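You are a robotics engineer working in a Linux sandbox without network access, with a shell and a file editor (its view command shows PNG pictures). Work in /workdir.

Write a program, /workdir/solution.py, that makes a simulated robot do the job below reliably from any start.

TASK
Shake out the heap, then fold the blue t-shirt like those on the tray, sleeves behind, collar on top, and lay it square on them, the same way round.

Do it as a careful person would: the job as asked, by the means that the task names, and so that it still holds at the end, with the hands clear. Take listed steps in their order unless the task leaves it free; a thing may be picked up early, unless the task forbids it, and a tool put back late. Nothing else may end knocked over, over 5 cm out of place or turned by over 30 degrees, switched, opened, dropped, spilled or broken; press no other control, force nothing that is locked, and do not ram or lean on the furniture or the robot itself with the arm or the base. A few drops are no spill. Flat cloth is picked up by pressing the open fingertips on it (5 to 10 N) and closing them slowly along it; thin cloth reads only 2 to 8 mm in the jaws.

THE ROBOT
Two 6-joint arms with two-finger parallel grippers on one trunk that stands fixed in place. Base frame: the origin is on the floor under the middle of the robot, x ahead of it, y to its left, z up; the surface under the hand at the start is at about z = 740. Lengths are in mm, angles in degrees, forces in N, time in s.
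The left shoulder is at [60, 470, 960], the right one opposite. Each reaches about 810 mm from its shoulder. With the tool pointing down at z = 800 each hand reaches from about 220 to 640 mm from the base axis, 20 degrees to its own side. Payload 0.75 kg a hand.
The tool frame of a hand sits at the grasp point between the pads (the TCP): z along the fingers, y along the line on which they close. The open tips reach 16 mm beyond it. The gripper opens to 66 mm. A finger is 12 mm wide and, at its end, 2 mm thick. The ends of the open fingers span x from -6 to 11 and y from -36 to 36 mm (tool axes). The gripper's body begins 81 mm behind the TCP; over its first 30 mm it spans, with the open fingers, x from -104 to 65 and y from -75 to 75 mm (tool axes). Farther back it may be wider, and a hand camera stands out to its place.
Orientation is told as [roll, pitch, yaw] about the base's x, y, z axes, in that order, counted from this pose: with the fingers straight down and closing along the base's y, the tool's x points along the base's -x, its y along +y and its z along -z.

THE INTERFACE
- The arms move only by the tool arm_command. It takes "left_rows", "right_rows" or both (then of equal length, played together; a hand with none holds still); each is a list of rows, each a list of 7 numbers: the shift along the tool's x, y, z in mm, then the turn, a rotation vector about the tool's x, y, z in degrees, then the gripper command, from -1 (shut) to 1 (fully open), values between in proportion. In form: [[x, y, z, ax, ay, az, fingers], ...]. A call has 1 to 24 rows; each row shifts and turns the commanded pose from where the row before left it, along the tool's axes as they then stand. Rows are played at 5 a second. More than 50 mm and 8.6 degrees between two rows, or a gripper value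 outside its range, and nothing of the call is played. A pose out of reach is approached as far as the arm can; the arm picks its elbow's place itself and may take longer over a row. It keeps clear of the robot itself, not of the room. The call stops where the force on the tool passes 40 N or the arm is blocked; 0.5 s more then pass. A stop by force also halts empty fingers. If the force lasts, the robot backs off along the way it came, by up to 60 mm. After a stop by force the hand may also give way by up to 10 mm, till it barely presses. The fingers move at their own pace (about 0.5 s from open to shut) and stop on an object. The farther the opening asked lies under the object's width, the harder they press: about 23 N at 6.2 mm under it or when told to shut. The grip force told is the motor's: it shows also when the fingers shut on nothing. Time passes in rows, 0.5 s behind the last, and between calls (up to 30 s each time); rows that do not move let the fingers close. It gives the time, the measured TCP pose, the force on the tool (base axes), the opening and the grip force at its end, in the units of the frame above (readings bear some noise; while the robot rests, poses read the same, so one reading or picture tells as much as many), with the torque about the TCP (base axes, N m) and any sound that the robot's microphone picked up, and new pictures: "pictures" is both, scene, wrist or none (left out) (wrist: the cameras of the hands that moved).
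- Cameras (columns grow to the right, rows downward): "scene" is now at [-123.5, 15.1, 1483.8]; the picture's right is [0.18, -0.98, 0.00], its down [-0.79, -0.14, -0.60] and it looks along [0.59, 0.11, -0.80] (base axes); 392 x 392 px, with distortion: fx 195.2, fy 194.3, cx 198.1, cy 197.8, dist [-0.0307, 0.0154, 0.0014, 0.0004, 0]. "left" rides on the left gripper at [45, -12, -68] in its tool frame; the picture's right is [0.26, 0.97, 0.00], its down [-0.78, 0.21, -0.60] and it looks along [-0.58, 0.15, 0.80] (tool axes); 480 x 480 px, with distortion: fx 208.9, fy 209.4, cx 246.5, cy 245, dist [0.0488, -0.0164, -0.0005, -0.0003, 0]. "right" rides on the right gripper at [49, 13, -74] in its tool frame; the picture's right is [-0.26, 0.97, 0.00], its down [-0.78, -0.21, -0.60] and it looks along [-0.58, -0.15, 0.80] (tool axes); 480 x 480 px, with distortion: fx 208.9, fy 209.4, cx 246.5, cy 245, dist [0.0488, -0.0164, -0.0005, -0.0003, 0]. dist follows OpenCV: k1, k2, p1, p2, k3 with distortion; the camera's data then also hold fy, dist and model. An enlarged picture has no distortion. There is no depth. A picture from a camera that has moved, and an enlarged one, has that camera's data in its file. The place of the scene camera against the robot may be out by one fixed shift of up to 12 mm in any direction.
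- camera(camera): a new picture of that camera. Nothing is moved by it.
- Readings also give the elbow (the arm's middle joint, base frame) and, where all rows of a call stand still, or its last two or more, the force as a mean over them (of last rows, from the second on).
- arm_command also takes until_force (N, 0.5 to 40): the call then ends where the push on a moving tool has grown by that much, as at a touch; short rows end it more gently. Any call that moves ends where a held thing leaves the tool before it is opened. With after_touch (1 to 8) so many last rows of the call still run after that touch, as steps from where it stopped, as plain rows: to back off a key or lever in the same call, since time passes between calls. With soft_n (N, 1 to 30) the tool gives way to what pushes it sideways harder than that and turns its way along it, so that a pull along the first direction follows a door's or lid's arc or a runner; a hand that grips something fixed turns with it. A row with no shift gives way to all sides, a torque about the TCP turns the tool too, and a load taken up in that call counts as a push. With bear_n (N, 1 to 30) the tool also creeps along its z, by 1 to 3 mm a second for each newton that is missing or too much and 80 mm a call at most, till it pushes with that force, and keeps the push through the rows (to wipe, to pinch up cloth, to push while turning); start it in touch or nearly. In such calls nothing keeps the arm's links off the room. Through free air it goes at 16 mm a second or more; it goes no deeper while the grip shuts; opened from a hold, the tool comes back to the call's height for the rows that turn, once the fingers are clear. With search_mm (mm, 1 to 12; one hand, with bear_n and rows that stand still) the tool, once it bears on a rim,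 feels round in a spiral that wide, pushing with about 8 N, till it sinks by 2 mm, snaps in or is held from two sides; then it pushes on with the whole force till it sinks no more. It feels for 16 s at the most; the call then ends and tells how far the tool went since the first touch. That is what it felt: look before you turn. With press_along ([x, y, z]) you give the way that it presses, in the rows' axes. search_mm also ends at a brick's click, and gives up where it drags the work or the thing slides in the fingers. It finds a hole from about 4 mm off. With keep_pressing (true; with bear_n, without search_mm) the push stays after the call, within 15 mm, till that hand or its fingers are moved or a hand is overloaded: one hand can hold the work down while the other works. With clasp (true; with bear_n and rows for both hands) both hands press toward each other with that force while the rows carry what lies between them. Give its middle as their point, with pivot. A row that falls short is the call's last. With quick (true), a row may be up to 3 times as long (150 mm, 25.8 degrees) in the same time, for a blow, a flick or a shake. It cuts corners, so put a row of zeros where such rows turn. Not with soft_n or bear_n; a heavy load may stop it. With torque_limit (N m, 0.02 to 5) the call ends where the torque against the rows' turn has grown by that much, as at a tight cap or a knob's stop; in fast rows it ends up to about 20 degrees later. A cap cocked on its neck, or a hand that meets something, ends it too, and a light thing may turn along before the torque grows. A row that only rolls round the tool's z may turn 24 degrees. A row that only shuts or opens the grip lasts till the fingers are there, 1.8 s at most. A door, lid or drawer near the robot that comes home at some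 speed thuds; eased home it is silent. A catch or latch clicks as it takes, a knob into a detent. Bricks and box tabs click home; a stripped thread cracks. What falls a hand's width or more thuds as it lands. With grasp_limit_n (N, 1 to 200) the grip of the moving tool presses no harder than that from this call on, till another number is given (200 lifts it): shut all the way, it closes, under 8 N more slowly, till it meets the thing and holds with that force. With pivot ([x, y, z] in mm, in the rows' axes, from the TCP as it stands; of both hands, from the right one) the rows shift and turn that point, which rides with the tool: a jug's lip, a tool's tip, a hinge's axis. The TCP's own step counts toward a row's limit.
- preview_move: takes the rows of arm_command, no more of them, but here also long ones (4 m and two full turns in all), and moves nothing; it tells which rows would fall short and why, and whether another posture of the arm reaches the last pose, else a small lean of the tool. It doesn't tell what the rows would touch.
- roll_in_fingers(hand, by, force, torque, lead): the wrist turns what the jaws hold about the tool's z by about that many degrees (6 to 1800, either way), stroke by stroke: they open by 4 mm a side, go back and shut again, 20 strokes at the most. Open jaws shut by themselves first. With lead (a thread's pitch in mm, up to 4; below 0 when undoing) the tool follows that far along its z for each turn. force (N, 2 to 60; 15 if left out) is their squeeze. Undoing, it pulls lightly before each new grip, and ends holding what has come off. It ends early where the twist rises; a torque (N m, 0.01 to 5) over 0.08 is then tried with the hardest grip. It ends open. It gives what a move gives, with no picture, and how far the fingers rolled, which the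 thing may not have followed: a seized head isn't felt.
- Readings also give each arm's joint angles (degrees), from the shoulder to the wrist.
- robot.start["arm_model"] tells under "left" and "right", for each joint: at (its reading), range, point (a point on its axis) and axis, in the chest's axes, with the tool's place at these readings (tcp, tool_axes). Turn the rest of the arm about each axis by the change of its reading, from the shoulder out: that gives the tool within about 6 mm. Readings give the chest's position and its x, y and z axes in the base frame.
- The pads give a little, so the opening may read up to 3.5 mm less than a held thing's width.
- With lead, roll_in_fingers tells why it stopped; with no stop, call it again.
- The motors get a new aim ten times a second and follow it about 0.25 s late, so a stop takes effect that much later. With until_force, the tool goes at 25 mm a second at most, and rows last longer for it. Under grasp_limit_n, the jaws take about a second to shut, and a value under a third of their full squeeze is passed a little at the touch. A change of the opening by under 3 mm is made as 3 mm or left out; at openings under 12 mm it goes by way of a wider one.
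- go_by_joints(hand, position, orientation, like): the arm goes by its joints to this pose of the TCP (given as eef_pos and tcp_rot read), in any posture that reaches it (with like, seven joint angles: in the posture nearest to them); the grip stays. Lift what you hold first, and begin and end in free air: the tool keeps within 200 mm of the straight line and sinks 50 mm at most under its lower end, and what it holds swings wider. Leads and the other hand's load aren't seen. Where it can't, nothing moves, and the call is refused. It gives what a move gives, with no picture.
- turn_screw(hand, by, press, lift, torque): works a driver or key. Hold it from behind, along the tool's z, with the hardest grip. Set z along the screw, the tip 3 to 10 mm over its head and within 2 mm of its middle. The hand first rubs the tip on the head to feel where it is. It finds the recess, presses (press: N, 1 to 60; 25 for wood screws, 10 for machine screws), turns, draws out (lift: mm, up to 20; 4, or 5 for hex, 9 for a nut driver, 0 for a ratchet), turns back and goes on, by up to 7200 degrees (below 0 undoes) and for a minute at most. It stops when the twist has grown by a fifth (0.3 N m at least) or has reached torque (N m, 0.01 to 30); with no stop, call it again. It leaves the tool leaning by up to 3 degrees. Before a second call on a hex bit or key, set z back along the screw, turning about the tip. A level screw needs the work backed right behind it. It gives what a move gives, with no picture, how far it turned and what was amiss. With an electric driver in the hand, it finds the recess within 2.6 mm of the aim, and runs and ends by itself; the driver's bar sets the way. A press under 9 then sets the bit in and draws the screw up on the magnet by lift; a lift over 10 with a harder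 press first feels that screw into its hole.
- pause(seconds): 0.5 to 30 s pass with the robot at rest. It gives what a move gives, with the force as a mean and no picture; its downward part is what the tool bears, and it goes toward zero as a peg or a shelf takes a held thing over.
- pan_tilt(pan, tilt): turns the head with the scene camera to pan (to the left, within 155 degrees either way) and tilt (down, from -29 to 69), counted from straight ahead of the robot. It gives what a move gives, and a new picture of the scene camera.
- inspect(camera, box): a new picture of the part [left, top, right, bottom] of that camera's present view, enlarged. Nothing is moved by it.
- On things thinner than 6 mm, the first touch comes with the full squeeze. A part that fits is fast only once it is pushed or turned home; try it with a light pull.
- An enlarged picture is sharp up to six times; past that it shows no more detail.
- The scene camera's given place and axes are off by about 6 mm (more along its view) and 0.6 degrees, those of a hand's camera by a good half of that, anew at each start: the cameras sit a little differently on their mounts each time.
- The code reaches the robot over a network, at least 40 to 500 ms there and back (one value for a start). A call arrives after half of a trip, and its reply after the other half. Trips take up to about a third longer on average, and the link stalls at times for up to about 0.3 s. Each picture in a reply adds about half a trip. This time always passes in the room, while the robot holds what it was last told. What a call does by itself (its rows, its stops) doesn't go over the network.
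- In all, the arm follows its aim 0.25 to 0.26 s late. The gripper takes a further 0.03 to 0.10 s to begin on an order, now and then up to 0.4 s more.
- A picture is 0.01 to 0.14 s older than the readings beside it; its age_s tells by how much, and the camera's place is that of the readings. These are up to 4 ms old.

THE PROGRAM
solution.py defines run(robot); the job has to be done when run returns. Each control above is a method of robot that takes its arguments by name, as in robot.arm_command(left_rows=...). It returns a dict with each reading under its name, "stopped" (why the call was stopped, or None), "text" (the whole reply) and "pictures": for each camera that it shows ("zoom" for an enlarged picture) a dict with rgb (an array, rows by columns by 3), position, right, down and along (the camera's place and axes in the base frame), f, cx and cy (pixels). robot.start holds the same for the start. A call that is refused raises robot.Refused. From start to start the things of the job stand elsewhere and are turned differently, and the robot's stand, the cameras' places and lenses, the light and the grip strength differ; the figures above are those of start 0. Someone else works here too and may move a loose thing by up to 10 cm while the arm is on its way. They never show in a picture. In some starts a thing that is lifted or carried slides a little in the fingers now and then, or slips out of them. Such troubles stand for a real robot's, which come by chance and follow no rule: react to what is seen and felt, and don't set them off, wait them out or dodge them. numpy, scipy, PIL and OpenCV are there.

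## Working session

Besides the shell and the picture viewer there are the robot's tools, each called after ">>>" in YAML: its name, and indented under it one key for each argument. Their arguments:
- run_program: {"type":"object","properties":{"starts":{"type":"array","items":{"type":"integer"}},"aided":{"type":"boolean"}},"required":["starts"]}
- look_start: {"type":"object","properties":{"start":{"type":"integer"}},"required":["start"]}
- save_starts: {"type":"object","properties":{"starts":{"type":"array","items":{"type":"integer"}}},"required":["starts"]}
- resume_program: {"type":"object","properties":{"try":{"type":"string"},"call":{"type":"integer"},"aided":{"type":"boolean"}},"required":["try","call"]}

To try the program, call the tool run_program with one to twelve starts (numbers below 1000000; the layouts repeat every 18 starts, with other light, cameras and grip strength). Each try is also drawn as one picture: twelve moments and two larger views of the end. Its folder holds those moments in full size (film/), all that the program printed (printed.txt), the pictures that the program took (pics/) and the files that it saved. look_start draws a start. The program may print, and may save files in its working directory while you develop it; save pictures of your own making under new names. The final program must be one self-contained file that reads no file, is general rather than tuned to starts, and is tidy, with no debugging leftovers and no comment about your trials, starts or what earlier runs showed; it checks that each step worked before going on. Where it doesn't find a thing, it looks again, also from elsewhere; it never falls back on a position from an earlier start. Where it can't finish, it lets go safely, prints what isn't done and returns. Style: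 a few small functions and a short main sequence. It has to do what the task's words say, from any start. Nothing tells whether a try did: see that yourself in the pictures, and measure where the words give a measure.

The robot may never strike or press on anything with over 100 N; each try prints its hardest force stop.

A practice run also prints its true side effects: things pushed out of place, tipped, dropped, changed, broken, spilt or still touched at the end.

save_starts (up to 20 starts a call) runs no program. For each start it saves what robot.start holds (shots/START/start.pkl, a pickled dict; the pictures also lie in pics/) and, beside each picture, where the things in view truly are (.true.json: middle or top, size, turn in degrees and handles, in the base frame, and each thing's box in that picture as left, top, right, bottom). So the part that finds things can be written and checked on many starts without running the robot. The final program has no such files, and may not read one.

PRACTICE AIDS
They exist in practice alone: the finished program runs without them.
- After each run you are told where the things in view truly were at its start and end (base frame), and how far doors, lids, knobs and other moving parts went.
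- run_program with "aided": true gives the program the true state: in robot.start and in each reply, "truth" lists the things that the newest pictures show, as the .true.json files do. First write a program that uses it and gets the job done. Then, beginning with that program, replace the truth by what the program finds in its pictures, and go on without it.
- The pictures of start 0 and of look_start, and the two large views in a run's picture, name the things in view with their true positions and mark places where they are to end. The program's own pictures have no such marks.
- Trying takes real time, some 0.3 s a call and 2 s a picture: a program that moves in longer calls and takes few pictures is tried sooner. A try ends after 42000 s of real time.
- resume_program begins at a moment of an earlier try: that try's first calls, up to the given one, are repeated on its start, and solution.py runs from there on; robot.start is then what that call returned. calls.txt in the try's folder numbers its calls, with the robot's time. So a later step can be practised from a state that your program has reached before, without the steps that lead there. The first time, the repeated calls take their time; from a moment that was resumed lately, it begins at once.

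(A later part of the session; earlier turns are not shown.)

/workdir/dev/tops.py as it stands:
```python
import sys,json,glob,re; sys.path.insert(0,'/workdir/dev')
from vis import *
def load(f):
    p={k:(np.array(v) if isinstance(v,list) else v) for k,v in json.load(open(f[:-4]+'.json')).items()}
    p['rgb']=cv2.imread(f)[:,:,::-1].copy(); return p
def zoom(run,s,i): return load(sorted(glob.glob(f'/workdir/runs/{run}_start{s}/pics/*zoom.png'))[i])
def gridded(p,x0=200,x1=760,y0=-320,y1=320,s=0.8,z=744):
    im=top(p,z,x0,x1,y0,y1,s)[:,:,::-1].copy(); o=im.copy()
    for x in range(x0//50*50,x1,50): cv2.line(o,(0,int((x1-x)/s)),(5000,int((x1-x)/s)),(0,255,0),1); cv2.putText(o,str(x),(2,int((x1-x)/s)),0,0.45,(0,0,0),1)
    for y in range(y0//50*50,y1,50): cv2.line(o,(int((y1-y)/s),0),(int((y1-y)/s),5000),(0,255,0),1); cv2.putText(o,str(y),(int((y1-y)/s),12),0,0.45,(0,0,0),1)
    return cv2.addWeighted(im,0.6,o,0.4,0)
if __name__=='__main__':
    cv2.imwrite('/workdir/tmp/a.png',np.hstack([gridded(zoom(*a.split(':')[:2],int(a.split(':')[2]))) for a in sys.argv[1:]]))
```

```bash
cd /workdir && cat dev/dbg.py dev/fault.py dev/e14.py dev/half.py dev/fin.py dev/ov.py; diff dev/steps_017.py dev/steps.py | head -150
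```

```text
import pickle, time, sys
def log(*a):
    with open("log.txt", "a") as f: f.write(" ".join(map(str, a)) + "\n")
class Spy:
    def __init__(s, robot): globals()['SPY'] = s; s.r = robot; s.start = robot.start; s.Refused = robot.Refused; s.truth = {}; s.n = 0; s.z = 0; s.t = 0; s.keep(robot.start)
    def keep(s, r):
        for t in r.get("truth") or []: s.truth[t["name"]] = t
    def __getattr__(s, name):
        def call(**kw):
            r = getattr(s.r, name)(**kw); s.n += 1; s.keep(r); s.t = r.get("time_s", s.t)
            if name == "inspect":
                t = s.truth.get("blue t-shirt")
                who = sys._getframe(2).f_code.co_name; o = [(x["centre"], x["yaw"]) for x in (s.truth.get("linen tray"), s.truth.get("folded white t-shirt")) if x]
                log(f"#{s.n} t={s.t} zoom{s.z} {who}", *(["own", np.round(t["own_corners"]).astype(int).tolist(), "neck", t["neck"], "open", t["lies_open"], "top", t["top_z"], "| corners", np.round(t["corners"]).astype(int).tolist(), "| tray", o] if t else [])); s.z += 1
            if name == "arm_command":
                if r["stopped"] or "out of reach" in r["text"]: log(f"#{s.n} !!", r["stopped"], [l for l in r["text"].split("\n") if "out of reach" in l])
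                log(f"  .{s.n} t={s.t}", "bear" if "bear_n" in kw else "", *[f"{h[0]} {r[h+'_eef_pos']} {r[h+'_tcp_rot']} F{r[h+'_wrist_force']} J{[round(j) for j in r[h+'_joint angles'][4:]] if h+'_joint angles' in r else ''} o={r[h+'_opening']}" for h in HANDS if h + "_rows" in kw])
            return r
        return call
def save(rig, tray=None): log("STATE", repr(dict(home=tray and tray.home.pose.tolist(), shift=rig.camera_shift.tolist(), bias={h: rig.bias[h].tolist() for h in HANDS}, wood=rig.wood.tolist())))
def restore(robot, st):
    rig = Rig(robot); rig.head = robot.camera(camera="scene")["pictures"]["scene"]
    rig.camera_shift = vec(*st["shift"]); rig.wood = vec(*st["wood"]); rig.bias = {h: vec(*st["bias"][h]) for h in HANDS}
    rig.aim = {h: (vec(320, 480 * SIDE[h], 1050), tool(0)) for h in HANDS}
    return rig
LAYOUTS = [[459.0, 52.0], [443.0, -81.0], [443.0, -104.0], [464.0, 125.0], [392.0, 70.0], [372.0, 30.0], [496.0, 59.0], [368.0, 77.0], [412.0, 107.0], [386.0, -59.0], [455.0, 83.0], [424.0, -12.0], [325.0, -31.0], [383.0, 5.0], [406.0, 88.0], [492.0, 83.0], [446.0, 97.0], [518.0, 25.0]]
def layout(rig): return int(np.argmin(np.linalg.norm(np.array(LAYOUTS) - rig.robot.truth["blue t-shirt"]["centre"][:2], axis=1)))
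def brief(v):
    if isinstance(v, Frame): return "F" + str(np.round(v.pose).astype(int).tolist())
    if isinstance(v, Patch): return f"patch {v.area} sun {None if getattr(v, 'sun', None) is None else v.sun.round()}"
    if isinstance(v, dict): return str({k: np.round(np.hstack(x)).tolist() for k, x in v.items()})
    if isinstance(v, tuple): return str(np.round(np.hstack(v)).astype(int).tolist()).replace(' ', '')
    if isinstance(v, np.number): return str(round(float(v), 1))
    if isinstance(v, np.ndarray): return str(v.round(1).tolist())
    return str(v) if isinstance(v, (bool, np.bool_, int, float, str, type(None), tuple, dict, list)) else "."
def trace():
    def wrap_(name, f, before):
        def g(*a, **k):
            if before: log("STEP", name, "after", SPY.n, *[brief(x) for x in a])
            r = f(*a, **k)
            if name == "find_hem": log("  hem", brief(r), [round(match(a[0], r, P), 2) for P in (HEM, SIDES)], round(collar_at(a[0], r)), brief(a[0]))
            elif name == "find_half_fold": log("  fold", brief(r), round(match(a[0], r, HEM), 2), round(collar_at(a[0], r)), np.round(sides_at(a[0], r, 14)), r.local(a[0].sun).round(), a[0].area)
            elif not before: log("  " + name, brief(r))
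            return r
        return g
    G = globals()
    for n in ("lay_by_corners", "lay_by_hem", "fold_in_half", "fold_onto_pile", "lift_by_side", "lay_on_pile", "lay_aside", "take_off"):
        if n in G: G[n] = wrap_(n, G[n], True)
    for n in ("find_hem", "find_half_fold", "find_tray", "sight", "choose_stances", "find_pile", "misfit", "find_rim", "lies_square"):
        if n in G: G[n] = wrap_(n, G[n], False)

def print(*a): log("SETBACK", *a)
_run, _locate = run, Tray.locate
def _loc(self):
    r = _locate(self)
    if "TRAY" not in globals(): globals()["TRAY"] = self; save(self.rig, self)
    return r
Tray.locate = _loc
def run(robot):
    t0 = time.time(); trace(); _run(Spy(robot))
    if "TRAY" in globals() and TRAY.rig.head: TRAY.rig.zoom(above(TRAY.frame.origin, 55), 200)
    log("real", time.time() - t0)
F = dict(n=0, done=False, t0=None, lay=None, k=0)
_go, _next = Hold.go, next_step
def _go2(self, *a, **k):
    _go(self, *a, **k); f = FAULTS.get(F["lay"])
    if f and len(f) == 3 and not F["done"] and any(sys._getframe(i).f_code.co_name == f[0] for i in range(1, 4)):
        F["n"] += 1
        if F["n"] == f[1]: F["done"] = True; self.rig.set_jaws([f[2]], [30]); raise Setback("FORCED")
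Hold.go = _go2
def next_step(rig, tray):
    if F["lay"] is None: F["lay"] = layout(rig); F["t0"] = time.time()
    F["k"] += 1; f = FAULTS.get(F["lay"])
    if time.time() - F["t0"] > LIMIT: look(rig); log("GIVEUP time"); return True
    if f == ("flip",) and F["k"] in (2, 3):
        shirt = look(rig); hem = find_hem(shirt)
        (lay_aside if F["k"] == 2 else lay_by_hem)(rig, hem_grips(shirt, hem, -1 if F["k"] == 2 else 1)); return False
    r = _next(rig, tray)
    if r and f == ("off",) and not F["done"]: F["done"] = True; return False
    return r
LIMIT = 4500
FAULTS = {1: ("lay_by_corners", 4, "left"), 4: ("lay_by_hem", 2, "right"), 5: ("fold_in_half", 2, "left"), 7: ("lay_on_pile", 2, "right"), 10: ("flip",), 13: ("off",)}
"""half.py run starts: the halved shirt before lift_by_side, in the fold's frame"""
import sys; sys.path.insert(0,'/workdir/dev')
from base import *
from tops import load
import re,glob
run=sys.argv[1]; ims=[]
for s in sys.argv[2].split(','):
    d=f'runs/{run}_start{s}'; L=open(d+'/log.txt').read(); st=eval(re.search("STATE (.*)",L).group(1)); fs=sorted(glob.glob(d+'/pics/*zoom.png'),key=lambda f:(len(f),f))
    off=0
    for m in re.finditer('STEP lift_by_side.*F(.*)',L):
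        l=[x for x in L[:m.start()].split('\n') if re.search(r'zoom\d+ look',x)][-1]; f=Frame(*eval(m.group(1)))
        p=load(fs[int(re.search(r'zoom(\d+)',l).group(1))+off]); p['position']=p['position']-st['shift']
        O=np.array(eval(l.split('own')[1].split('neck')[0])); N=np.array(eval(l.split('neck')[1].split('open')[0]))
        after=[x for x in L[m.end():].split('\n') if x.startswith('  .')]
        P=[eval(x) for x in re.findall(r'[lr] (\[.*?\] \[.*?\])',after[3].replace('] [','], ['))] if 0 else [np.array(eval(a))+16*(Rotation.from_euler('xyz',eval(b),degrees=True).as_matrix()@FINGERS_DOWN)[:,2] for a,b in re.findall(r' [lr] (\[.*?\]) (\[.*?\])',after[3])]
        print(s,re.findall(r'  fold (.*)',L[:m.start()])[-1],'own',f.local(O[:,:2]).round().astype(int).tolist(),'neck',f.local(N[:2]).round(),'tips',f.local(np.array(P)[:,:2]).round().astype(int).tolist(),[re.findall(r'o=(\S+)',x) for x in (after[3],after[4])])
        S,Tt=np.meshgrid(np.arange(290,-50,-1.25),np.arange(280,-280,-1.25),indexing='ij'); px=project(p,np.dstack([f.place(np.dstack([S,Tt])),S*0+748])).astype(np.float32)
        im=cv2.remap(p['rgb'][:,:,::-1].copy(),px[...,0],px[...,1],cv2.INTER_LINEAR)
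        for Q,c in ((O,(0,255,0)),(np.array(P),(0,0,255))):
            for a,b in f.local(Q[:,:2]): cv2.circle(im,(int((280-b)/1.25),int((290-a)/1.25)),3,c,1)
        cv2.putText(im,s,(4,16),0,0.6,(0,255,255),2); ims.append(im)
n=min(4,len(ims))
while len(ims)%n: ims.append(ims[0]*0)
cv2.imwrite('tmp/a.png',np.vstack([np.hstack(ims[i:i+n]) for i in range(0,len(ims),n)]))
"""fin.py run starts [who] [k]: top view of k-th zoom by who in the true pile frame + truth numbers"""
import sys; sys.path.insert(0,'/workdir/dev')
from base import *
from tops import load
import re,glob
run=sys.argv[1]; who=sys.argv[3] if len(sys.argv)>3 else 'run'; k=int(sys.argv[4]) if len(sys.argv)>4 else 0; ims=[]
for s in sys.argv[2].split(','):
    d=f'runs/{run}_start{s}' if ':' not in s else 'runs/%s_start%s'%tuple(s.split(':'))
    L=open(d+'/log.txt').read(); st=eval(re.search("STATE (.*)",L).group(1)); fs=sorted(glob.glob(d+'/pics/*zoom.png'),key=lambda f:(len(f),f))
    Z=[l for l in L.split('\n') if re.search(r'zoom\d+ ',l)]; off=max(0,len(fs)-len(Z)); Z=[l for l in Z if re.search(r'zoom\d+ '+who,l)]
    if not -len(Z)<=k<len(Z): continue
    l=Z[k]; i=int(re.search(r'zoom(\d+)',l).group(1)); p=load(fs[i+off]); p['position']=p['position']-st['shift']
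    T=eval(l.split('| tray')[1]); f=Frame(*T[1][0][:2],T[1][1]+90); C=np.array(eval(l.split('| corners')[1].split('|')[0])); O=np.array(eval(l.split('own')[1].split('neck')[0])); N=np.array(eval(l.split('neck')[1].split('open')[0]))
    loc=lambda P: np.c_[f.local(P[:,:2]),P[:,2]-787].round().astype(int).tolist()
    print(s,'corners',sorted(loc(C)),'own',loc(O),'neck',loc(N[None])[0],'top',float(l.split('top')[1].split('|')[0])-787, 'open',l.split('open')[1].split()[0])
    m=re.findall(r"tray \[\((\[.*?\]).*\n  find_tray F(.*)",L[:L.index(l)]); e=(np.array(eval(m[-1][1]))[:2]-eval(m[-1][0])[:2]) if m else 0
    S,Tt=np.meshgrid(np.arange(165,-165,-1.),np.arange(150,-150,-1.),indexing='ij'); px=project(p,np.dstack([f.place(np.dstack([S,Tt]))+e,S*0+799])).astype(np.float32)
    im=cv2.remap(p['rgb'][:,:,::-1].copy(),px[...,0],px[...,1],cv2.INTER_LINEAR); cv2.rectangle(im,(150-94,165-114),(150+94,165+114),(0,0,255),1)
    for a,b,_ in loc(C): cv2.circle(im,(150-b,165-a),3,(0,255,0),1)
    cv2.putText(im,s,(4,16),0,0.6,(0,255,255),2); ims.append(im)
n=min(6,len(ims))
while len(ims)%n: ims.append(ims[0]*0)
cv2.imwrite('tmp/a.png',np.vstack([np.hstack(ims[i:i+n]) for i in range(0,len(ims),n)]))
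"""ov.py run starts size who[,who..] [maxn] -> rows = starts, cols = zooms taken by these callers"""
import sys,cv2,numpy as np,glob,re
run,size=sys.argv[1],int(sys.argv[3]); who=sys.argv[4].split(','); rows=[]
sl=eval('slice('+sys.argv[5]+')') if len(sys.argv)>5 else slice(None)
for s in sys.argv[2].split(','):
    d=f'runs/{run}_start{s}' if ':' not in s else 'runs/%s_start%s'%tuple(s.split(':'))
    fs=sorted(glob.glob(d+'/pics/*zoom.png'),key=lambda f:(len(f),f)); row=[]
    Z=re.findall(r'zoom(\d+) (\S+)(?:.*? open (\S+))?',open(d+'/log.txt').read()); off=max(0,len(fs)-len(Z))
    for i,w,o in Z:
        if w in who and int(i)+off<len(fs):
            im=cv2.resize(cv2.imread(fs[int(i)+off]),(size,size),interpolation=cv2.INTER_AREA); cv2.putText(im,f'{s}:{i} {o}',(4,16),0,0.5,(0,255,255),1); row.append(im)
    if row[sl]: rows.append(row[sl])
n=max(map(len,rows)); rows=[np.hstack(r+[r[0]*0]*(n-len(r))) for r in rows]
per=int(sys.argv[6]) if len(sys.argv)>6 else 1
while len(rows)%per: rows.append(rows[0]*0)
cv2.imwrite('tmp/a.png',np.vstack([np.hstack(rows[i:i+per]) for i in range(0,len(rows),per)]))
30c30
<         self.frame = self.home = find_tray(rig)
---
>         self.frame = self.home = None
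40c40
<         """Pinch the rim. Gives the offset from the seen rim to the fingertips, or None if that failed."""
---
>         """Pinch the rim without touching the pile. Gives the offset from the seen rim to the fingertips."""
42,44c42,44
<         rig.move({"right": (*rim_pose(tray, spot, 140, -20), 0)}, speed=400, quick=True)
<         rig.move({"right": rim_pose(tray, spot, 70, 15 if spot is COLLAR_END else 60)}, rest=2)
<         offset = -sight(rig, "right")
---
>         rig.move({"right": (*rim_pose(tray, spot, 150, -15), 28)}, speed=400, quick=True)
>         rig.move({"right": rim_pose(tray, spot, 70, 15)}, rest=2)
>         outward = find_rim(rig, Frame(*tray.place(spot), tray.angle + heading(spot))) - 2
46,50c46,51
<             park(rig, ["right"])
<             return None
<         (high, axes), (low, _) = rim_pose(tray, spot, 60, 3), rim_pose(tray, spot, 10, 3)
<         rig.move({"right": (high + offset, axes, 26)}, {"right": (low + offset, axes)}, speed=80)
<         rig.set_jaws(["right"], [26] * 5, bear_n=5)
---
>             raise Setback("the tray has been moved")
>         rig.move({"right": rim_pose(tray, spot, 55, outward + 3)}, {"right": rim_pose(tray, spot, 30, outward + 3)}, speed=80, rest=1)
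>         (low, axes), lag = rim_pose(tray, spot, 10, outward), rig.tip("right") - rig.measured("right")[0]
>         rig.move({"right": (low + lag * (1, 1, 0), axes)}, speed=50)
>         rig.set_jaws(["right"], [28] * 5, bear_n=5)
>         self.away = True
52,58c53,69
<         if 2.5 < rig.opening("right") < 10:
<             return rig.tip("right") + vec(0, 0, 1) - rim_pose(tray, spot, 0)[0]
<         self.release()
<         return None
< 
<     def release(self):
<         let_go(self.rig, ["right"], 16)
---
>         if not 4 < rig.opening("right") < 10:
>             raise Setback("the fingers missed the tray's rim")
>         return rig.tip("right") + vec(0, 0, 1) - rim_pose(tray, spot, 0)[0]
> 
>     def steer(self, goal, spot, distance, angle):
>         way = np.linspace(self.frame.pose, goal.pose, 9)[1:]
>         offset = self.take_rim(spot)
>         for _ in range(3):
>             poses = [rim_pose(Frame(*pose), spot, 0) for pose in way]
>             try:
>                 self.rig.move(*[{"right": (tip + offset, axes)} for tip, axes in poses], speed=90)
>             finally:
>                 self.frame = Frame(*way[np.argmin([np.linalg.norm(tip + offset - self.rig.tip("right")) +
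>                                                    100 * np.linalg.norm(axes - self.rig.aim["right"][1]) for tip, axes in poses])])
>             if close_to(self.locate(), goal, distance, angle):
>                 return
>             way = [way[-1] + np.clip(goal.pose - self.frame.pose, (-30, -30, -12), (30, 30, 12))]
65,76c76,80
<             start, offset = self.frame, self.take_rim(spot)
<             if offset is None:
<                 continue
<             self.away, way = True, np.linspace(start.pose, goal.pose, 9)[1:]
<             for _ in range(3):
<                 poses = [rim_pose(Frame(*pose), spot, 0) for pose in way]
<                 self.rig.move(*[{"right": (tip + offset, axes)} for tip, axes in poses], speed=90)
<                 self.frame = goal
<                 if close_to(self.locate(), goal, distance / 2, angle / 2):
<                     break
<                 way = [way[-1] + np.clip(goal.pose - self.frame.pose, (-40, -40, -15), (40, 40, 15))]
<             self.release()
---
>             try:
>                 self.steer(goal, spot, distance / 2, angle / 2)
>             except Setback as setback:
>                 print("Trying again:", setback)
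>             let_go(self.rig, ["right"], 16)
94a99
>         return True
99a105
> ASIDE = Frame(440, -30, -85)        # where the hem is laid down for the hands to change corners
101a108,112
> BULGE = 8.0                         # by which the thick sides of a folded shirt seem to stand out
> 
> 
> def in_reach(points):
>     return all(stances(hand, above(point, 0)) for hand, point in zip(HANDS, points))
114,115c125
<         if np.linalg.norm(points - rig.last_held, axis=1).max() > 120 and \
<                 all(stances(hand, above(point, 0)) for hand, point in zip(HANDS, points)):
---
>         if np.linalg.norm(points - rig.last_held, axis=1).max() > 120 and in_reach(points):
126c136
<     hold.gap, hold.stance = np.clip(hold.gap, 340, 500), {"left": (-70, 0), "right": (70, 0)}
---
>     hold.gap, hold.stance = np.clip(hold.gap, 290, 500), {"left": (-70, 0), "right": (70, 0)}
136,142c146,153
< def hem_corners(shirt, hem):
<     """Where to pinch the hem's two corners, the one farther to the left first."""
<     spots = []
<     for side in (1, -1):
<         corner = shirt.rim[np.argmin(np.linalg.norm(shirt.rim - hem.at(-15, side * (HALF_WIDTH + 15)), axis=1))]
<         spots.append(corner + vec(15, -18 * side) @ hem.axes)
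<     return sorted(spots, key=lambda spot: -spot[1])
---
> def hem_grips(shirt, hem, side):
>     """Where to pinch the hem's corners, the left hand on that side (1 or -1) of the hem's frame."""
>     spots = {}
>     for hand in HANDS:
>         t = side * SIDE[hand]
>         corner = shirt.rim[np.argmin(np.linalg.norm(shirt.rim - hem.at(-15, t * (HALF_WIDTH + 15)), axis=1))]
>         spots[hand] = (corner + vec(15, -18 * t) @ hem.axes, hem.angle + 90 - 25 * SIDE[hand])
>     return spots if spots["left"][0][1] - spots["right"][0][1] > -90 and in_reach([spot for spot, _ in spots.values()]) else None
145,147c156,157
< def lay_by_hem(rig, shirt, hem):
<     """Take the shirt by its hem, shake it and spread it with the collar away from the robot."""
<     pinch(rig, {hand: (spot, hem.angle + 90 - 25 * SIDE[hand]) for hand, spot in zip(HANDS, hem_corners(shirt, hem))})
---
> def lift_by_hem(rig, spots):
>     pinch(rig, spots)
149c159,162
<     hold.gap, hold.stance = min(hold.gap, 285), {"left": (-25, 15), "right": (25, 15)}
---
>     hold.gap = min(hold.gap, 285)
>     if abs(hold.start.angle) > 45:
>         hold.go(Frame(480, 15, hold.start.angle * 0.7), (0, 130))
>     hold.stance = {"left": (-25, 15), "right": (25, 15)}
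151a165,170
>     return hold
> 
> 
> def lay_by_hem(rig, spots):
>     """Take the shirt by its hem, shake it and spread it with the collar away from the robot."""
>     hold = lift_by_hem(rig, spots)
156a176,185
> def lay_aside(rig, spots):
>     """Take the shirt by its hem and lay it down sideways, so that either hand reaches either corner."""
>     hold = lift_by_hem(rig, spots)
>     hold.go(Frame(470, 80, ASIDE.angle / 2), (0, 500))
>     hold.stance = {"left": (30, 10), "right": (90, 0)}
>     hold.go(ASIDE, (-245, 480), (-275, 400), rest=2)
>     hold.go(ASIDE, (-290, 320), (-40, 28), (0, 10), speed=200)
>     let_go(rig)
> 
> 
174c203
<     pinch(rig, {"left": (fold.at(22, -98), fold.angle + 90, 40), "right": (fold.at(top - 50, -101), fold.angle + 90, -30)})
---
>     pinch(rig, {"left": (fold.at(24, -98), fold.angle + 90, 40), "right": (fold.at(top - 75, -100), fold.angle + 90, -30)}, jaws=48)
181c210
< def lay_on_pile(hold, pile):
---
> def lay_on_pile(hold, pile, shift, farther, turn):
```

```bash
cd /workdir && rm -f tmp/a.png; python3 dev/half.py 019 0,3,6,7,8,9,13,14
```

```text
0 F[432, 217, -69] 0.95 235 [-164.  164.] [87. -3.] 78428.0 own [[192, 159], [169, -134], [103, -149], [126, 206]] neck [227. -17.] tips [[27, -91], [154, -106]] [['3.2', '5.9'], ['3.2', '5.3']]
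3 F[435, 221, -71] 0.89 233 [-158.  158.] [90. -2.] 77572.0 own [[188, 149], [179, -155], [99, -170], [117, 201]] neck [222. -19.] tips [[26, -97], [164, -101]] [['6.6', '0.0'], ['47.2', '47.6']]
3 F[419, 219, -68] 0.93 235 [-145.  157.] [91. -3.] 76116.0 own [[186, 149], [175, -151], [94, -160], [116, 201]] neck [225. -17.] tips [[24, -97], [163, -99]] [['7.3', '0.0'], ['47.6', '47.6']]
3 F[416, 220, -67] 0.96 235 [-145.  158.] [90. -3.] 76084.0 own [[189, 147], [173, -152], [92, -160], [121, 202]] neck [225. -20.] tips [[22, -98], [164, -101]] [['6.6', '0.0'], ['47.2', '47.6']]
3 F[414, 221, -67] 0.95 235 [-141.  159.] [90. -3.] 75644.0 own [[189, 147], [173, -152], [92, -157], [121, 202]] neck [225. -20.] tips [[24, -100], [153, -103]] [['7.0', '0.0'], ['47.9', '47.9']]
3 F[414, 220, -67] 0.95 235 [-141.  159.] [89. -3.] 75580.0 own [[188, 147], [172, -152], [90, -158], [120, 202]] neck [223. -20.] tips [[23, -98], [159, -100]] [['6.6', '1.8'], ['6.3', '1.8']]
6 F[427, 224, -70] 0.96 236 [-168.  169.] [87. -3.] 80456.0 own [[204, 154], [169, -140], [111, -163], [156, 206]] neck [229. -10.] tips [[31, -96], [145, -99]] [['4.2', '1.8'], ['4.0', '1.8']]
7 F[429, 227, -72] 0.92 237 [-165.  165.] [91.  2.] 80252.0 own [[197, 144], [155, -147], [119, -167], [112, 179]] neck [225.  -3.] tips [[32, -95], [164, -98]] [['6.8', '5.0'], ['6.6', '4.8']]
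8 F[435, 225, -73] 0.98 226 [-166.  166.] [76.  0.] 81560.0 own [[205, 152], [201, -154], [129, -228], [117, 188]] neck [212. -14.] tips [[28, -97], [143, -104]] [['6.6', '6.6'], ['6.6', '6.2']]
9 F[428, 227, -73] 0.96 242 [-167.  167.] [91. -1.] 83328.0 own [[191, 156], [171, -133], [104, -165], [129, 191]] neck [228. -16.] tips [[30, -102], [165, -96]] [['7.5', '6.5'], ['4.2', '6.0']]
13 F[437, 223, -72] 0.94 234 [-164.  157.] [85.  3.] 77644.0 own [[200, 128], [146, -166], [106, -170], [96, 203]] neck [218.  -2.] tips [[20, -99], [159, -104]] [['6.7', '1.9'], ['6.3', '1.9']]
14 F[441, 218, -72] 0.99 226 [-159.  151.] [86.  3.] 77284.0 own [[182, 141], [172, -165], [116, -250], [117, 191]] neck [210. -22.] tips [[25, -99], [153, -99]] [['4.9', '5.3'], ['4.9', '4.6']]
```

View /workdir/tmp/a.png

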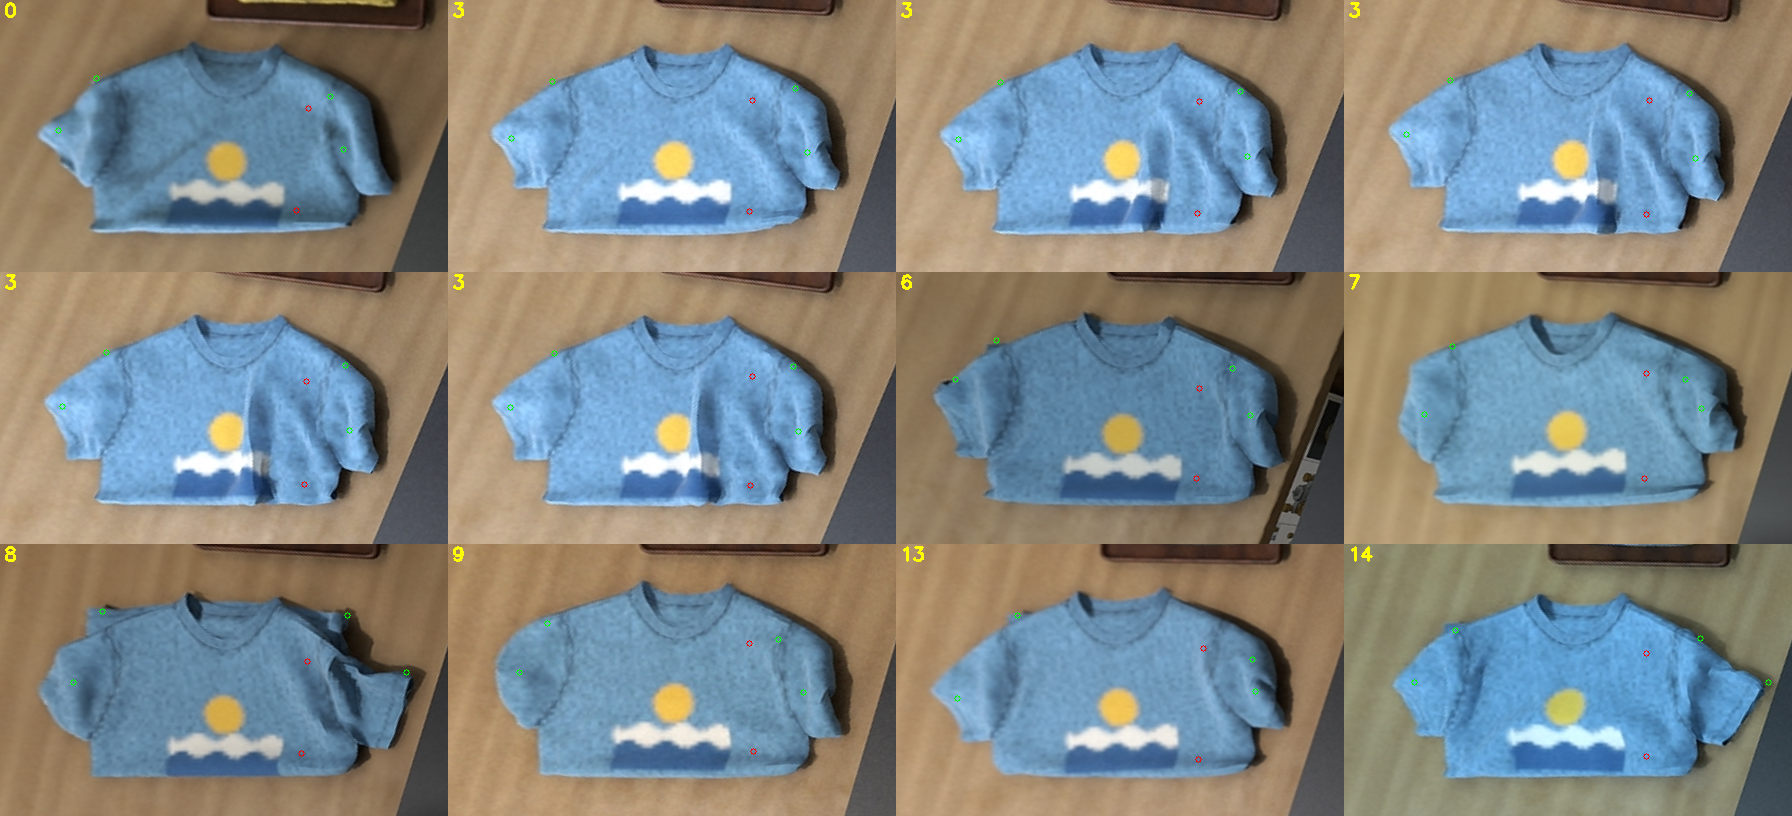

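```bash
cd /workdir && for s in 3 6 13 0 9; do echo "== $s"; grep -n -A8 "STEP lift_by_side" runs/019_start$s/log.txt | head -9 | cut -c1-260; done; python3 dev/half.py 017 0,1,3,4,5,6,7,9,10,11 2>&1 | sed 's/F\[.*own/own/'
```

```text
== 3
99:STEP lift_by_side after 72 . patch 77572.0 sun [463. 136.] F[435, 221, -71]
100-  choose_stances {'left': [-66.0, 10.0], 'right': [-63.0, -35.0]}
101-  .73 t=115.0  l [345.6, 173.0, 879.0] [-0.2, -8.9, -65.9] F[-6.0, 5.3, 1.0] J[4, 50, -24] o=47.6 r [394.2, 21.8, 869.6] [-1.6, 33.9, -63.4] F[-9.4, -8.6, 0.2] J[35, 69, 97] o=48.3
102-  .74 t=116.4  l [349.5, 168.7, 764.1] [0.1, -9.8, -66.4] F[1.3, -2.2, 1.8] J[7, 30, -28] o=47.6 r [395.8, 24.3, 763.1] [-0.9, 34.5, -63.5] F[-4.1, -2.4, 8.9] J[40, 58, 88] o=48.3
103-  .75 t=117.6 bear l [350.1, 167.8, 760.0] [0.2, -10.0, -66.3] F[-2.3, 3.4, 10.9] J[7, 29, -28] o=47.2 r [396.0, 24.6, 761.1] [-0.8, 34.6, -63.4] F[-9.6, -9.8, 11.2] J[40, 58, 88] o=48.3
104-  .76 t=119.4 bear l [350.4, 167.4, 760.1] [0.2, -10.1, -66.4] F[-0.6, 1.7, 8.9] J[7, 29, -28] o=6.6 r [397.0, 25.2, 761.2] [-0.6, 34.7, -63.5] F[4.2, 5.2, 8.5] J[40, 58, 88] o=0.0
105-  .77 t=121.4  l [350.5, 167.5, 760.3] [0.4, -9.9, -66.6] F[-1.6, 0.9, 3.2] J[7, 29, -28] o=47.2 r [397.0, 25.2, 762.1] [-0.5, 34.7, -63.6] F[-0.3, -0.6, 3.9] J[40, 58, 88] o=47.6
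106-  .78 t=122.8  l [339.8, 180.8, 873.5] [-0.7, -8.3, -67.0] F[-1.1, 0.1, -3.7] J[5, 49, -26] o=47.6 r [409.3, -11.2, 855.0] [-3.4, 34.2, -64.8] F[-0.7, -0.3, -3.3] J[37, 69, 92] o=47.6
107-  .79 t=124.8  l [320.1, 480.4, 1053.7] [-0.3, 1.7, -0.8] F[-0.2, 0.0, -4.2] J[0, 90, -3] o=65.5 r [324.0, -481.0, 1059.2] [0.8, 0.9, -0.5] F[5.6, -0.2, 2.2] J[1, 90, -2] o=65.8
== 6
163:STEP lift_by_side after 120 . patch 80456.0 sun [454. 141.] F[427, 224, -70]
164-  choose_stances {'left': [-67.0, 10.0], 'right': [-63.0, -35.0]}
165-  .121 t=171.9  l [340.6, 171.1, 877.5] [-0.7, -8.7, -66.5] F[-4.5, 5.5, 0.9] J[5, 50, -25] o=48.0 r [389.0, 39.2, 864.8] [-0.9, 33.8, -62.6] F[-9.7, -9.2, 1.2] J[35, 68, 99] o=47.6
166-  .122 t=173.3  l [346.0, 165.4, 764.2] [0.0, -9.7, -66.9] F[0.5, -1.3, 3.9] J[7, 30, -28] o=48.0 r [388.8, 42.6, 761.1] [0.2, 34.7, -62.5] F[-5.7, -5.2, 12.8] J[39, 58, 90] o=47.6
167-  .123 t=174.6 bear l [346.7, 164.7, 759.0] [0.0, -10.0, -66.8] F[-1.9, 3.6, 10.7] J[7, 29, -28] o=47.8 r [389.0, 43.3, 760.1] [0.4, 34.9, -62.3] F[1.9, 2.9, 8.8] J[40, 58, 90] o=47.6
168-  .124 t=181.0 bear l [346.6, 164.4, 759.1] [0.0, -9.9, -66.9] F[-2.0, 2.6, 9.0] J[7, 30, -28] o=4.2 r [387.6, 45.7, 759.0] [1.1, 34.9, -61.5] F[1.0, 2.6, 9.3] J[40, 57, 89] o=1.8
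169-  .125 t=183.7  l [410.5, 187.1, 1144.3] [-0.5, -9.0, -67.7] F[-8.4, 4.9, -8.7] J[5, 105, -29] o=4.0 r [455.0, 61.3, 1111.6] [51.2, 43.0, -29.2] F[-1.4, 0.2, -4.1] J[51, 58, 81] o=1.8
170-STEP lay_on_pile after 125 . F[461, -190, -72] 0.0 0.0 0.0
171-  .126 t=186.7  l [380.4, -119.6, 1154.2] [6.4, -57.8, -69.8] F[1.0, -2.3, 1.2] J[1, 47, -6] o=4.0 r [436.5, -249.8, 1159.2] [4.4, 35.8, -58.6] F[-2.4, 0.9, -3.9] J[38, 110, 88] o=1.8
== 13
100:STEP lift_by_side after 73 . patch 77644.0 sun [465. 142.] F[437, 223, -72]
101-  choose_stances {'left': [-76.0, 10.0], 'right': [-63.0, -35.0]}
102-  .74 t=119.3  l [344.7, 181.9, 878.1] [-0.7, -8.7, -75.4] F[-5.3, 3.8, -0.1] J[7, 50, -37] o=48.1 r [385.6, 25.6, 874.6] [-1.4, 33.8, -62.5] F[-8.0, -8.0, -0.2] J[35, 69, 97] o=47.7
103-  .75 t=120.8  l [348.7, 178.2, 761.7] [-0.3, -9.6, -75.7] F[1.2, -1.0, 2.1] J[11, 31, -42] o=48.1 r [389.6, 29.1, 761.7] [-0.8, 34.3, -63.0] F[-7.5, -7.5, 9.6] J[39, 58, 89] o=47.7
104-  .76 t=122.0 bear l [349.4, 177.1, 759.5] [-0.2, -9.9, -75.7] F[-2.8, 3.5, 12.6] J[11, 30, -42] o=48.1 r [390.9, 30.4, 761.0] [-0.4, 34.4, -63.1] F[-2.5, -4.6, 8.2] J[40, 57, 89] o=47.7
105-  .77 t=129.1 bear l [348.9, 176.0, 759.7] [-0.3, -9.9, -75.9] F[-2.6, 3.8, 8.2] J[11, 30, -42] o=6.7 r [391.1, 31.1, 761.0] [-0.1, 34.8, -62.9] F[-1.4, -2.8, 10.3] J[40, 57, 88] o=1.9
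106-  .78 t=131.8  l [413.1, 196.5, 1144.3] [-0.8, -9.0, -76.6] F[-7.2, 5.5, -7.4] J[7, 106, -40] o=6.3 r [451.1, 48.6, 1112.4] [50.9, 42.5, -29.2] F[0.4, 1.9, -2.5] J[52, 58, 78] o=1.9
107-STEP lay_on_pile after 78 . F[470, -183, -74] 0.0 0.0 0.0
108-  .79 t=134.9  l [387.3, -94.7, 1152.0] [20.5, -53.5, -88.4] F[-6.7, 10.7, -5.9] J[5, 47, -21] o=6.3 r [439.4, -250.0, 1159.0] [4.5, 36.0, -59.6] F[-1.1, 1.4, -4.4] J[38, 110, 89] o=1.5
== 0
103:STEP lift_by_side after 75 . patch 78428.0 sun [461. 134.] F[432, 217, -69]
104-  choose_stances {'left': [-67.0, 10.0], 'right': [-64.0, -35.0]}
105-  .76 t=121.7  l [350.5, 169.9, 879.1] [-0.3, -9.1, -66.5] F[-5.3, 3.9, 0.3] J[5, 50, -25] o=47.9 r [386.1, 18.3, 868.0] [-1.6, 34.0, -63.4] F[-8.0, -7.8, -0.1] J[36, 67, 96] o=47.9
106-  .77 t=123.1  l [355.3, 165.0, 761.5] [0.1, -9.6, -66.9] F[-1.0, -0.6, 4.1] J[7, 31, -28] o=47.9 r [392.5, 26.3, 763.9] [-0.2, 34.9, -63.4] F[-6.9, -4.9, 15.4] J[40, 57, 88] o=47.7
107-  .78 t=124.3 bear l [356.0, 164.5, 760.1] [0.1, -9.9, -66.8] F[-3.2, 4.2, 11.5] J[7, 30, -29] o=47.9 r [392.7, 26.8, 763.7] [0.0, 35.1, -63.2] F[-0.9, -1.0, 10.0] J[41, 57, 88] o=47.7
108-  .79 t=126.3 bear l [355.9, 162.3, 759.9] [0.1, -10.3, -67.2] F[-2.3, 2.4, 8.8] J[8, 30, -29] o=3.2 r [392.6, 27.2, 763.7] [0.0, 35.1, -63.2] F[-1.0, -0.8, 11.1] J[41, 57, 87] o=5.9
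109-  .80 t=129.0  l [420.6, 185.1, 1147.3] [-0.4, -8.9, -67.4] F[-8.0, 6.4, -7.7] J[5, 107, -30] o=3.2 r [455.9, 47.3, 1112.4] [48.1, 43.0, -32.3] F[0.2, 0.9, -3.0] J[49, 60, 83] o=5.3
110-STEP lay_on_pile after 80 . F[459, -203, -68] 0.0 0.0 0.0
111-  .81 t=132.2  l [376.2, -125.0, 1150.0] [-0.6, -60.7, -61.5] F[-4.5, 10.9, -4.9] J[0, 41, 0] o=3.2 r [434.0, -268.0, 1159.0] [8.8, 35.1, -52.6] F[-1.6, 3.4, -3.3] J[38, 110, 80] o=5.3
== 9
102:STEP lift_by_side after 74 . patch 83328.0 sun [454. 140.] F[428, 227, -73]
103-  choose_stances {'left': [-76.0, 10.0], 'right': [-72.0, -30.0]}
104-  .75 t=105.8  l [333.9, 175.1, 874.5] [-0.6, -9.4, -75.9] F[-4.1, 4.4, 1.1] J[7, 49, -36] o=48.0 r [381.9, 28.4, 867.8] [-1.1, 28.7, -72.6] F[-8.6, -8.6, 0.8] J[29, 61, 110] o=47.9
105-  .76 t=107.1  l [337.9, 172.7, 761.8] [-0.1, -10.0, -76.4] F[-0.3, 0.4, 6.6] J[11, 30, -41] o=48.0 r [384.1, 31.4, 757.4] [-0.3, 29.6, -72.9] F[-1.1, -0.1, 6.2] J[34, 49, 101] o=47.9
106-  .77 t=108.3 bear l [338.2, 172.2, 761.6] [0.0, -10.2, -76.4] F[-1.1, 2.0, 10.9] J[11, 29, -41] o=48.0 r [384.3, 31.7, 757.0] [-0.4, 29.9, -73.2] F[-5.0, -6.1, 10.4] J[35, 49, 101] o=47.9
107-  .78 t=115.4 bear l [339.0, 171.3, 761.6] [0.2, -10.5, -76.6] F[-0.5, 0.9, 9.4] J[11, 29, -42] o=7.5 r [386.4, 33.3, 756.4] [0.0, 30.0, -73.1] F[-4.2, -4.5, 9.4] J[34, 48, 101] o=6.5
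108-  .79 t=118.2  l [401.5, 195.4, 1144.4] [-0.8, -8.7, -77.0] F[-7.5, 5.4, -6.3] J[6, 105, -39] o=4.2 r [445.5, 52.9, 1113.7] [37.1, 43.9, -48.7] F[-1.0, 0.4, -4.3] J[37, 59, 101] o=6.0
109-STEP lay_on_pile after 79 . F[467, -188, -74] 0.0 0.0 0.0
110-  .80 t=121.2  l [384.8, -104.0, 1153.9] [20.4, -53.2, -89.0] F[-4.7, 8.5, -4.3] J[5, 50, -21] o=4.0 r [439.0, -249.9, 1158.2] [-2.6, 29.7, -73.9] F[-1.7, 2.0, -4.4] J[32, 110, 102] o=4.6
Traceback (most recent call last):
  File "/workdir/dev/half.py", line 8, in <module>
    d=f'runs/{run}_start{s}'; L=open(d+'/log.txt').read(); st=eval(re.search("STATE (.*)",L).group(1)); fs=sorted(glob.glob(d+'/pics/*zoom.png'),key=lambda f:(len(f),f))
                                                                   ^^^^^^^^^^^^^^^^^^^^^^^^^^^^^^^
AttributeError: 'NoneType' object has no attribute 'group'
```

```bash
cd /workdir && ls runs | grep 017 | tr '\n' ' '; for d in runs/017_start*; do echo "== $d"; grep -A7 "STEP lift_by_side" $d/log.txt | head -8 | sed -E 's/F\[[^]]*\] J\[[^]]*\]//g' | sed -n '2p;5,7p' | cut -c1-200; done
```

```text
017_start0 017_start10 017_start13 017_start14 017_start17 017_start2 017_start3 017_start5 017_start6 017_start7 017_start8 017_start9 == runs/017_start0
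== runs/017_start10
  choose_stances {'left': [-75.0, 10.0], 'right': [-74.0, -30.0]}
  .71 t=121.0 bear l [349.8, 183.8, 761.5] [0.1, -10.1, -74.2]  o=39.9 r [393.4, 24.9, 765.5] [0.1, 30.0, -73.6]  o=39.9
  .72 t=128.2 bear l [349.0, 183.2, 761.4] [0.2, -10.1, -74.5]  o=6.9 r [394.3, 26.1, 765.0] [0.2, 30.1, -73.6]  o=7.1
  .73 t=130.9  l [412.2, 206.5, 1142.3] [-0.8, -9.1, -74.8]  o=6.7 r [460.1, 41.5, 1119.6] [35.9, 43.6, -51.3]  o=6.3
== runs/017_start13
  choose_stances {'left': [-75.0, 10.0], 'right': [-74.0, -30.0]}
  .71 t=117.4 bear l [343.5, 186.7, 759.7] [-0.2, -9.7, -75.6]  o=39.6 r [394.5, 11.0, 753.6] [-0.7, 30.0, -74.5]  o=40.0
  .72 t=124.5 bear l [344.3, 186.5, 759.8] [0.1, -9.8, -75.7]  o=5.9 r [395.7, 13.6, 753.6] [0.0, 30.0, -74.5]  o=5.9
  .73 t=127.4  l [409.1, 210.8, 1146.3] [-0.5, -9.3, -75.8]  o=5.9 r [451.5, 32.8, 1115.0] [35.9, 44.5, -50.7]  o=5.5
== runs/017_start14
  choose_stances {'left': [-66.0, 10.0], 'right': [-65.0, -30.0]}
  .90 t=166.4 bear l [347.6, 174.8, 761.6] [0.1, -10.2, -65.9]  o=39.9 r [399.0, 13.3, 760.5] [-0.1, 30.3, -64.3]  o=39.9
  .91 t=168.3 bear l [347.6, 174.3, 761.6] [0.2, -10.4, -66.1]  o=6.1 r [399.9, 14.7, 759.5] [0.0, 30.2, -64.2]  o=2.7
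  .92 t=171.2  l [411.4, 196.9, 1145.3] [-0.7, -8.6, -67.0]  o=6.1 r [462.3, 30.8, 1114.5] [44.4, 39.1, -38.6]  o=2.7
== runs/017_start17
  choose_stances {'left': [-75.0, 10.0], 'right': [-74.0, -30.0]}
  .82 t=125.5 bear l [345.3, 185.1, 759.4] [0.0, -10.1, -75.4]  o=39.7 r [391.0, 17.6, 753.0] [0.2, 29.8, -74.0]  o=39.9
  .83 t=127.3 bear l [345.6, 184.6, 759.4] [0.2, -10.0, -75.6]  o=4.2 r [391.6, 19.2, 752.7] [0.6, 30.0, -73.8]  o=4.4
  .84 t=130.1  l [409.0, 207.7, 1145.8] [-0.7, -9.4, -76.0]  o=4.0 r [452.6, 39.4, 1118.5] [36.2, 43.7, -50.4]  o=4.2
== runs/017_start2
  choose_stances {'left': [-67.0, 10.0], 'right': [-64.0, -30.0]}
  .70 t=131.9 bear l [344.8, 174.4, 759.1] [-0.3, -9.8, -66.3]  o=40.0 r [398.2, 5.2, 755.3] [-0.6, 29.4, -65.8]  o=39.8
#71 !! stopped in row 2 (left hand): the held thing left the tool; the commanded pose is now the measured one []
  .71 t=133.9 bear l [345.3, 173.8, 759.4] [-0.1, -9.9, -66.4]  o=13.2 r [399.5, 8.5, 755.5] [0.1, 29.8, -65.3]  o=14.2
== runs/017_start3
  choose_stances {'left': [-66.0, 10.0], 'right': [-66.0, -30.0]}
  .72 t=116.6 bear l [352.6, 165.9, 760.7] [0.0, -9.8, -65.6]  o=39.9 r [414.0, -2.7, 753.9] [-0.6, 29.6, -67.0]  o=39.9
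  .73 t=123.2 bear l [352.1, 165.0, 760.3] [-0.1, -9.9, -66.4]  o=5.2 r [415.7, 1.4, 753.8] [0.1, 29.8, -66.5]  o=4.2
  .74 t=126.0  l [413.2, 191.5, 1142.7] [-0.4, -9.0, -67.0]  o=5.2 r [472.7, 23.4, 1115.2] [45.2, 39.2, -38.7]  o=4.2
== runs/017_start5
  choose_stances {'left': [-66.0, 10.0], 'right': [-65.0, -30.0]}
  .69 t=119.4 bear l [348.8, 180.3, 760.4] [-0.1, -9.7, -65.8]  o=40.0 r [401.3, 12.4, 755.7] [0.0, 30.0, -65.4]  o=40.0
  .70 t=121.6 bear l [348.7, 178.6, 760.4] [-0.2, -10.1, -66.0]  o=5.0 r [402.4, 14.5, 755.6] [0.3, 30.0, -65.1]  o=4.2
  .71 t=124.6  l [411.6, 204.0, 1148.0] [-0.5, -8.9, -66.4]  o=4.9 r [463.1, 33.4, 1116.4] [46.1, 39.3, -37.2]  o=3.8
== runs/017_start6
  choose_stances {'left': [-76.0, 10.0], 'right': [-74.0, -30.0]}
  .88 t=129.6 bear l [343.6, 168.3, 759.2] [-0.3, -10.1, -76.4]  o=39.8 r [388.8, 17.3, 757.0] [-0.5, 29.7, -74.2]  o=39.8
  .89 t=136.4 bear l [345.4, 167.6, 758.7] [0.1, -10.4, -76.4]  o=5.6 r [390.1, 20.3, 756.5] [-0.1, 30.0, -74.2]  o=6.4
  .90 t=139.3  l [409.7, 188.3, 1143.8] [-0.7, -8.5, -76.6]  o=5.2 r [449.4, 42.0, 1110.8] [33.8, 43.4, -52.4]  o=6.2
== runs/017_start7
  choose_stances {'left': [-76.0, 10.0], 'right': [-74.0, -30.0]}
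  .70 t=122.2 bear l [344.8, 170.7, 761.5] [-0.2, -9.7, -76.2]  o=39.6 r [383.6, 8.5, 756.0] [-0.3, 29.4, -74.4]  o=39.8
  .71 t=124.8 bear l [345.5, 170.1, 761.2] [0.1, -9.9, -76.2]  o=3.0 r [385.9, 11.8, 755.2] [0.1, 29.8, -74.2]  o=4.4
  .72 t=127.7  l [407.7, 190.1, 1148.1] [-1.1, -9.0, -76.6]  o=2.9 r [449.9, 26.7, 1116.6] [31.9, 42.9, -54.2]  o=4.2
== runs/017_start8
  choose_stances {'left': [-75.0, 10.0], 'right': [-74.0, -30.0]}
  .69 t=135.2 bear l [351.5, 180.0, 760.3] [0.1, -10.2, -74.8]  o=39.8 r [391.9, 23.3, 751.8] [-0.3, 29.4, -74.5]  o=39.8
  .70 t=142.5 bear l [351.4, 179.5, 760.4] [0.1, -10.2, -74.9]  o=5.9 r [393.7, 26.4, 751.3] [-0.1, 29.5, -74.2]  o=5.1
  .71 t=145.9  l [414.4, 199.3, 1148.1] [-0.7, -8.7, -76.3]  o=5.1 r [451.9, 42.6, 1116.7] [38.0, 44.3, -49.4]  o=4.8
== runs/017_start9
  choose_stances {'left': [-76.0, 10.0], 'right': [-64.0, -30.0]}
  .69 t=117.3 bear l [344.0, 176.6, 761.2] [0.0, -9.7, -75.7]  o=40.0 r [395.9, 9.4, 756.0] [-0.4, 29.8, -65.1]  o=39.8
  .70 t=124.0 bear l [343.9, 174.5, 761.4] [0.0, -10.0, -76.1]  o=2.2 r [398.2, 11.5, 756.2] [0.3, 29.8, -64.9]  o=4.8
  .71 t=126.9  l [408.5, 197.2, 1147.1] [-0.5, -9.0, -76.7]  o=2.2 r [460.4, 29.5, 1118.1] [42.3, 38.8, -39.1]  o=4.3
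```

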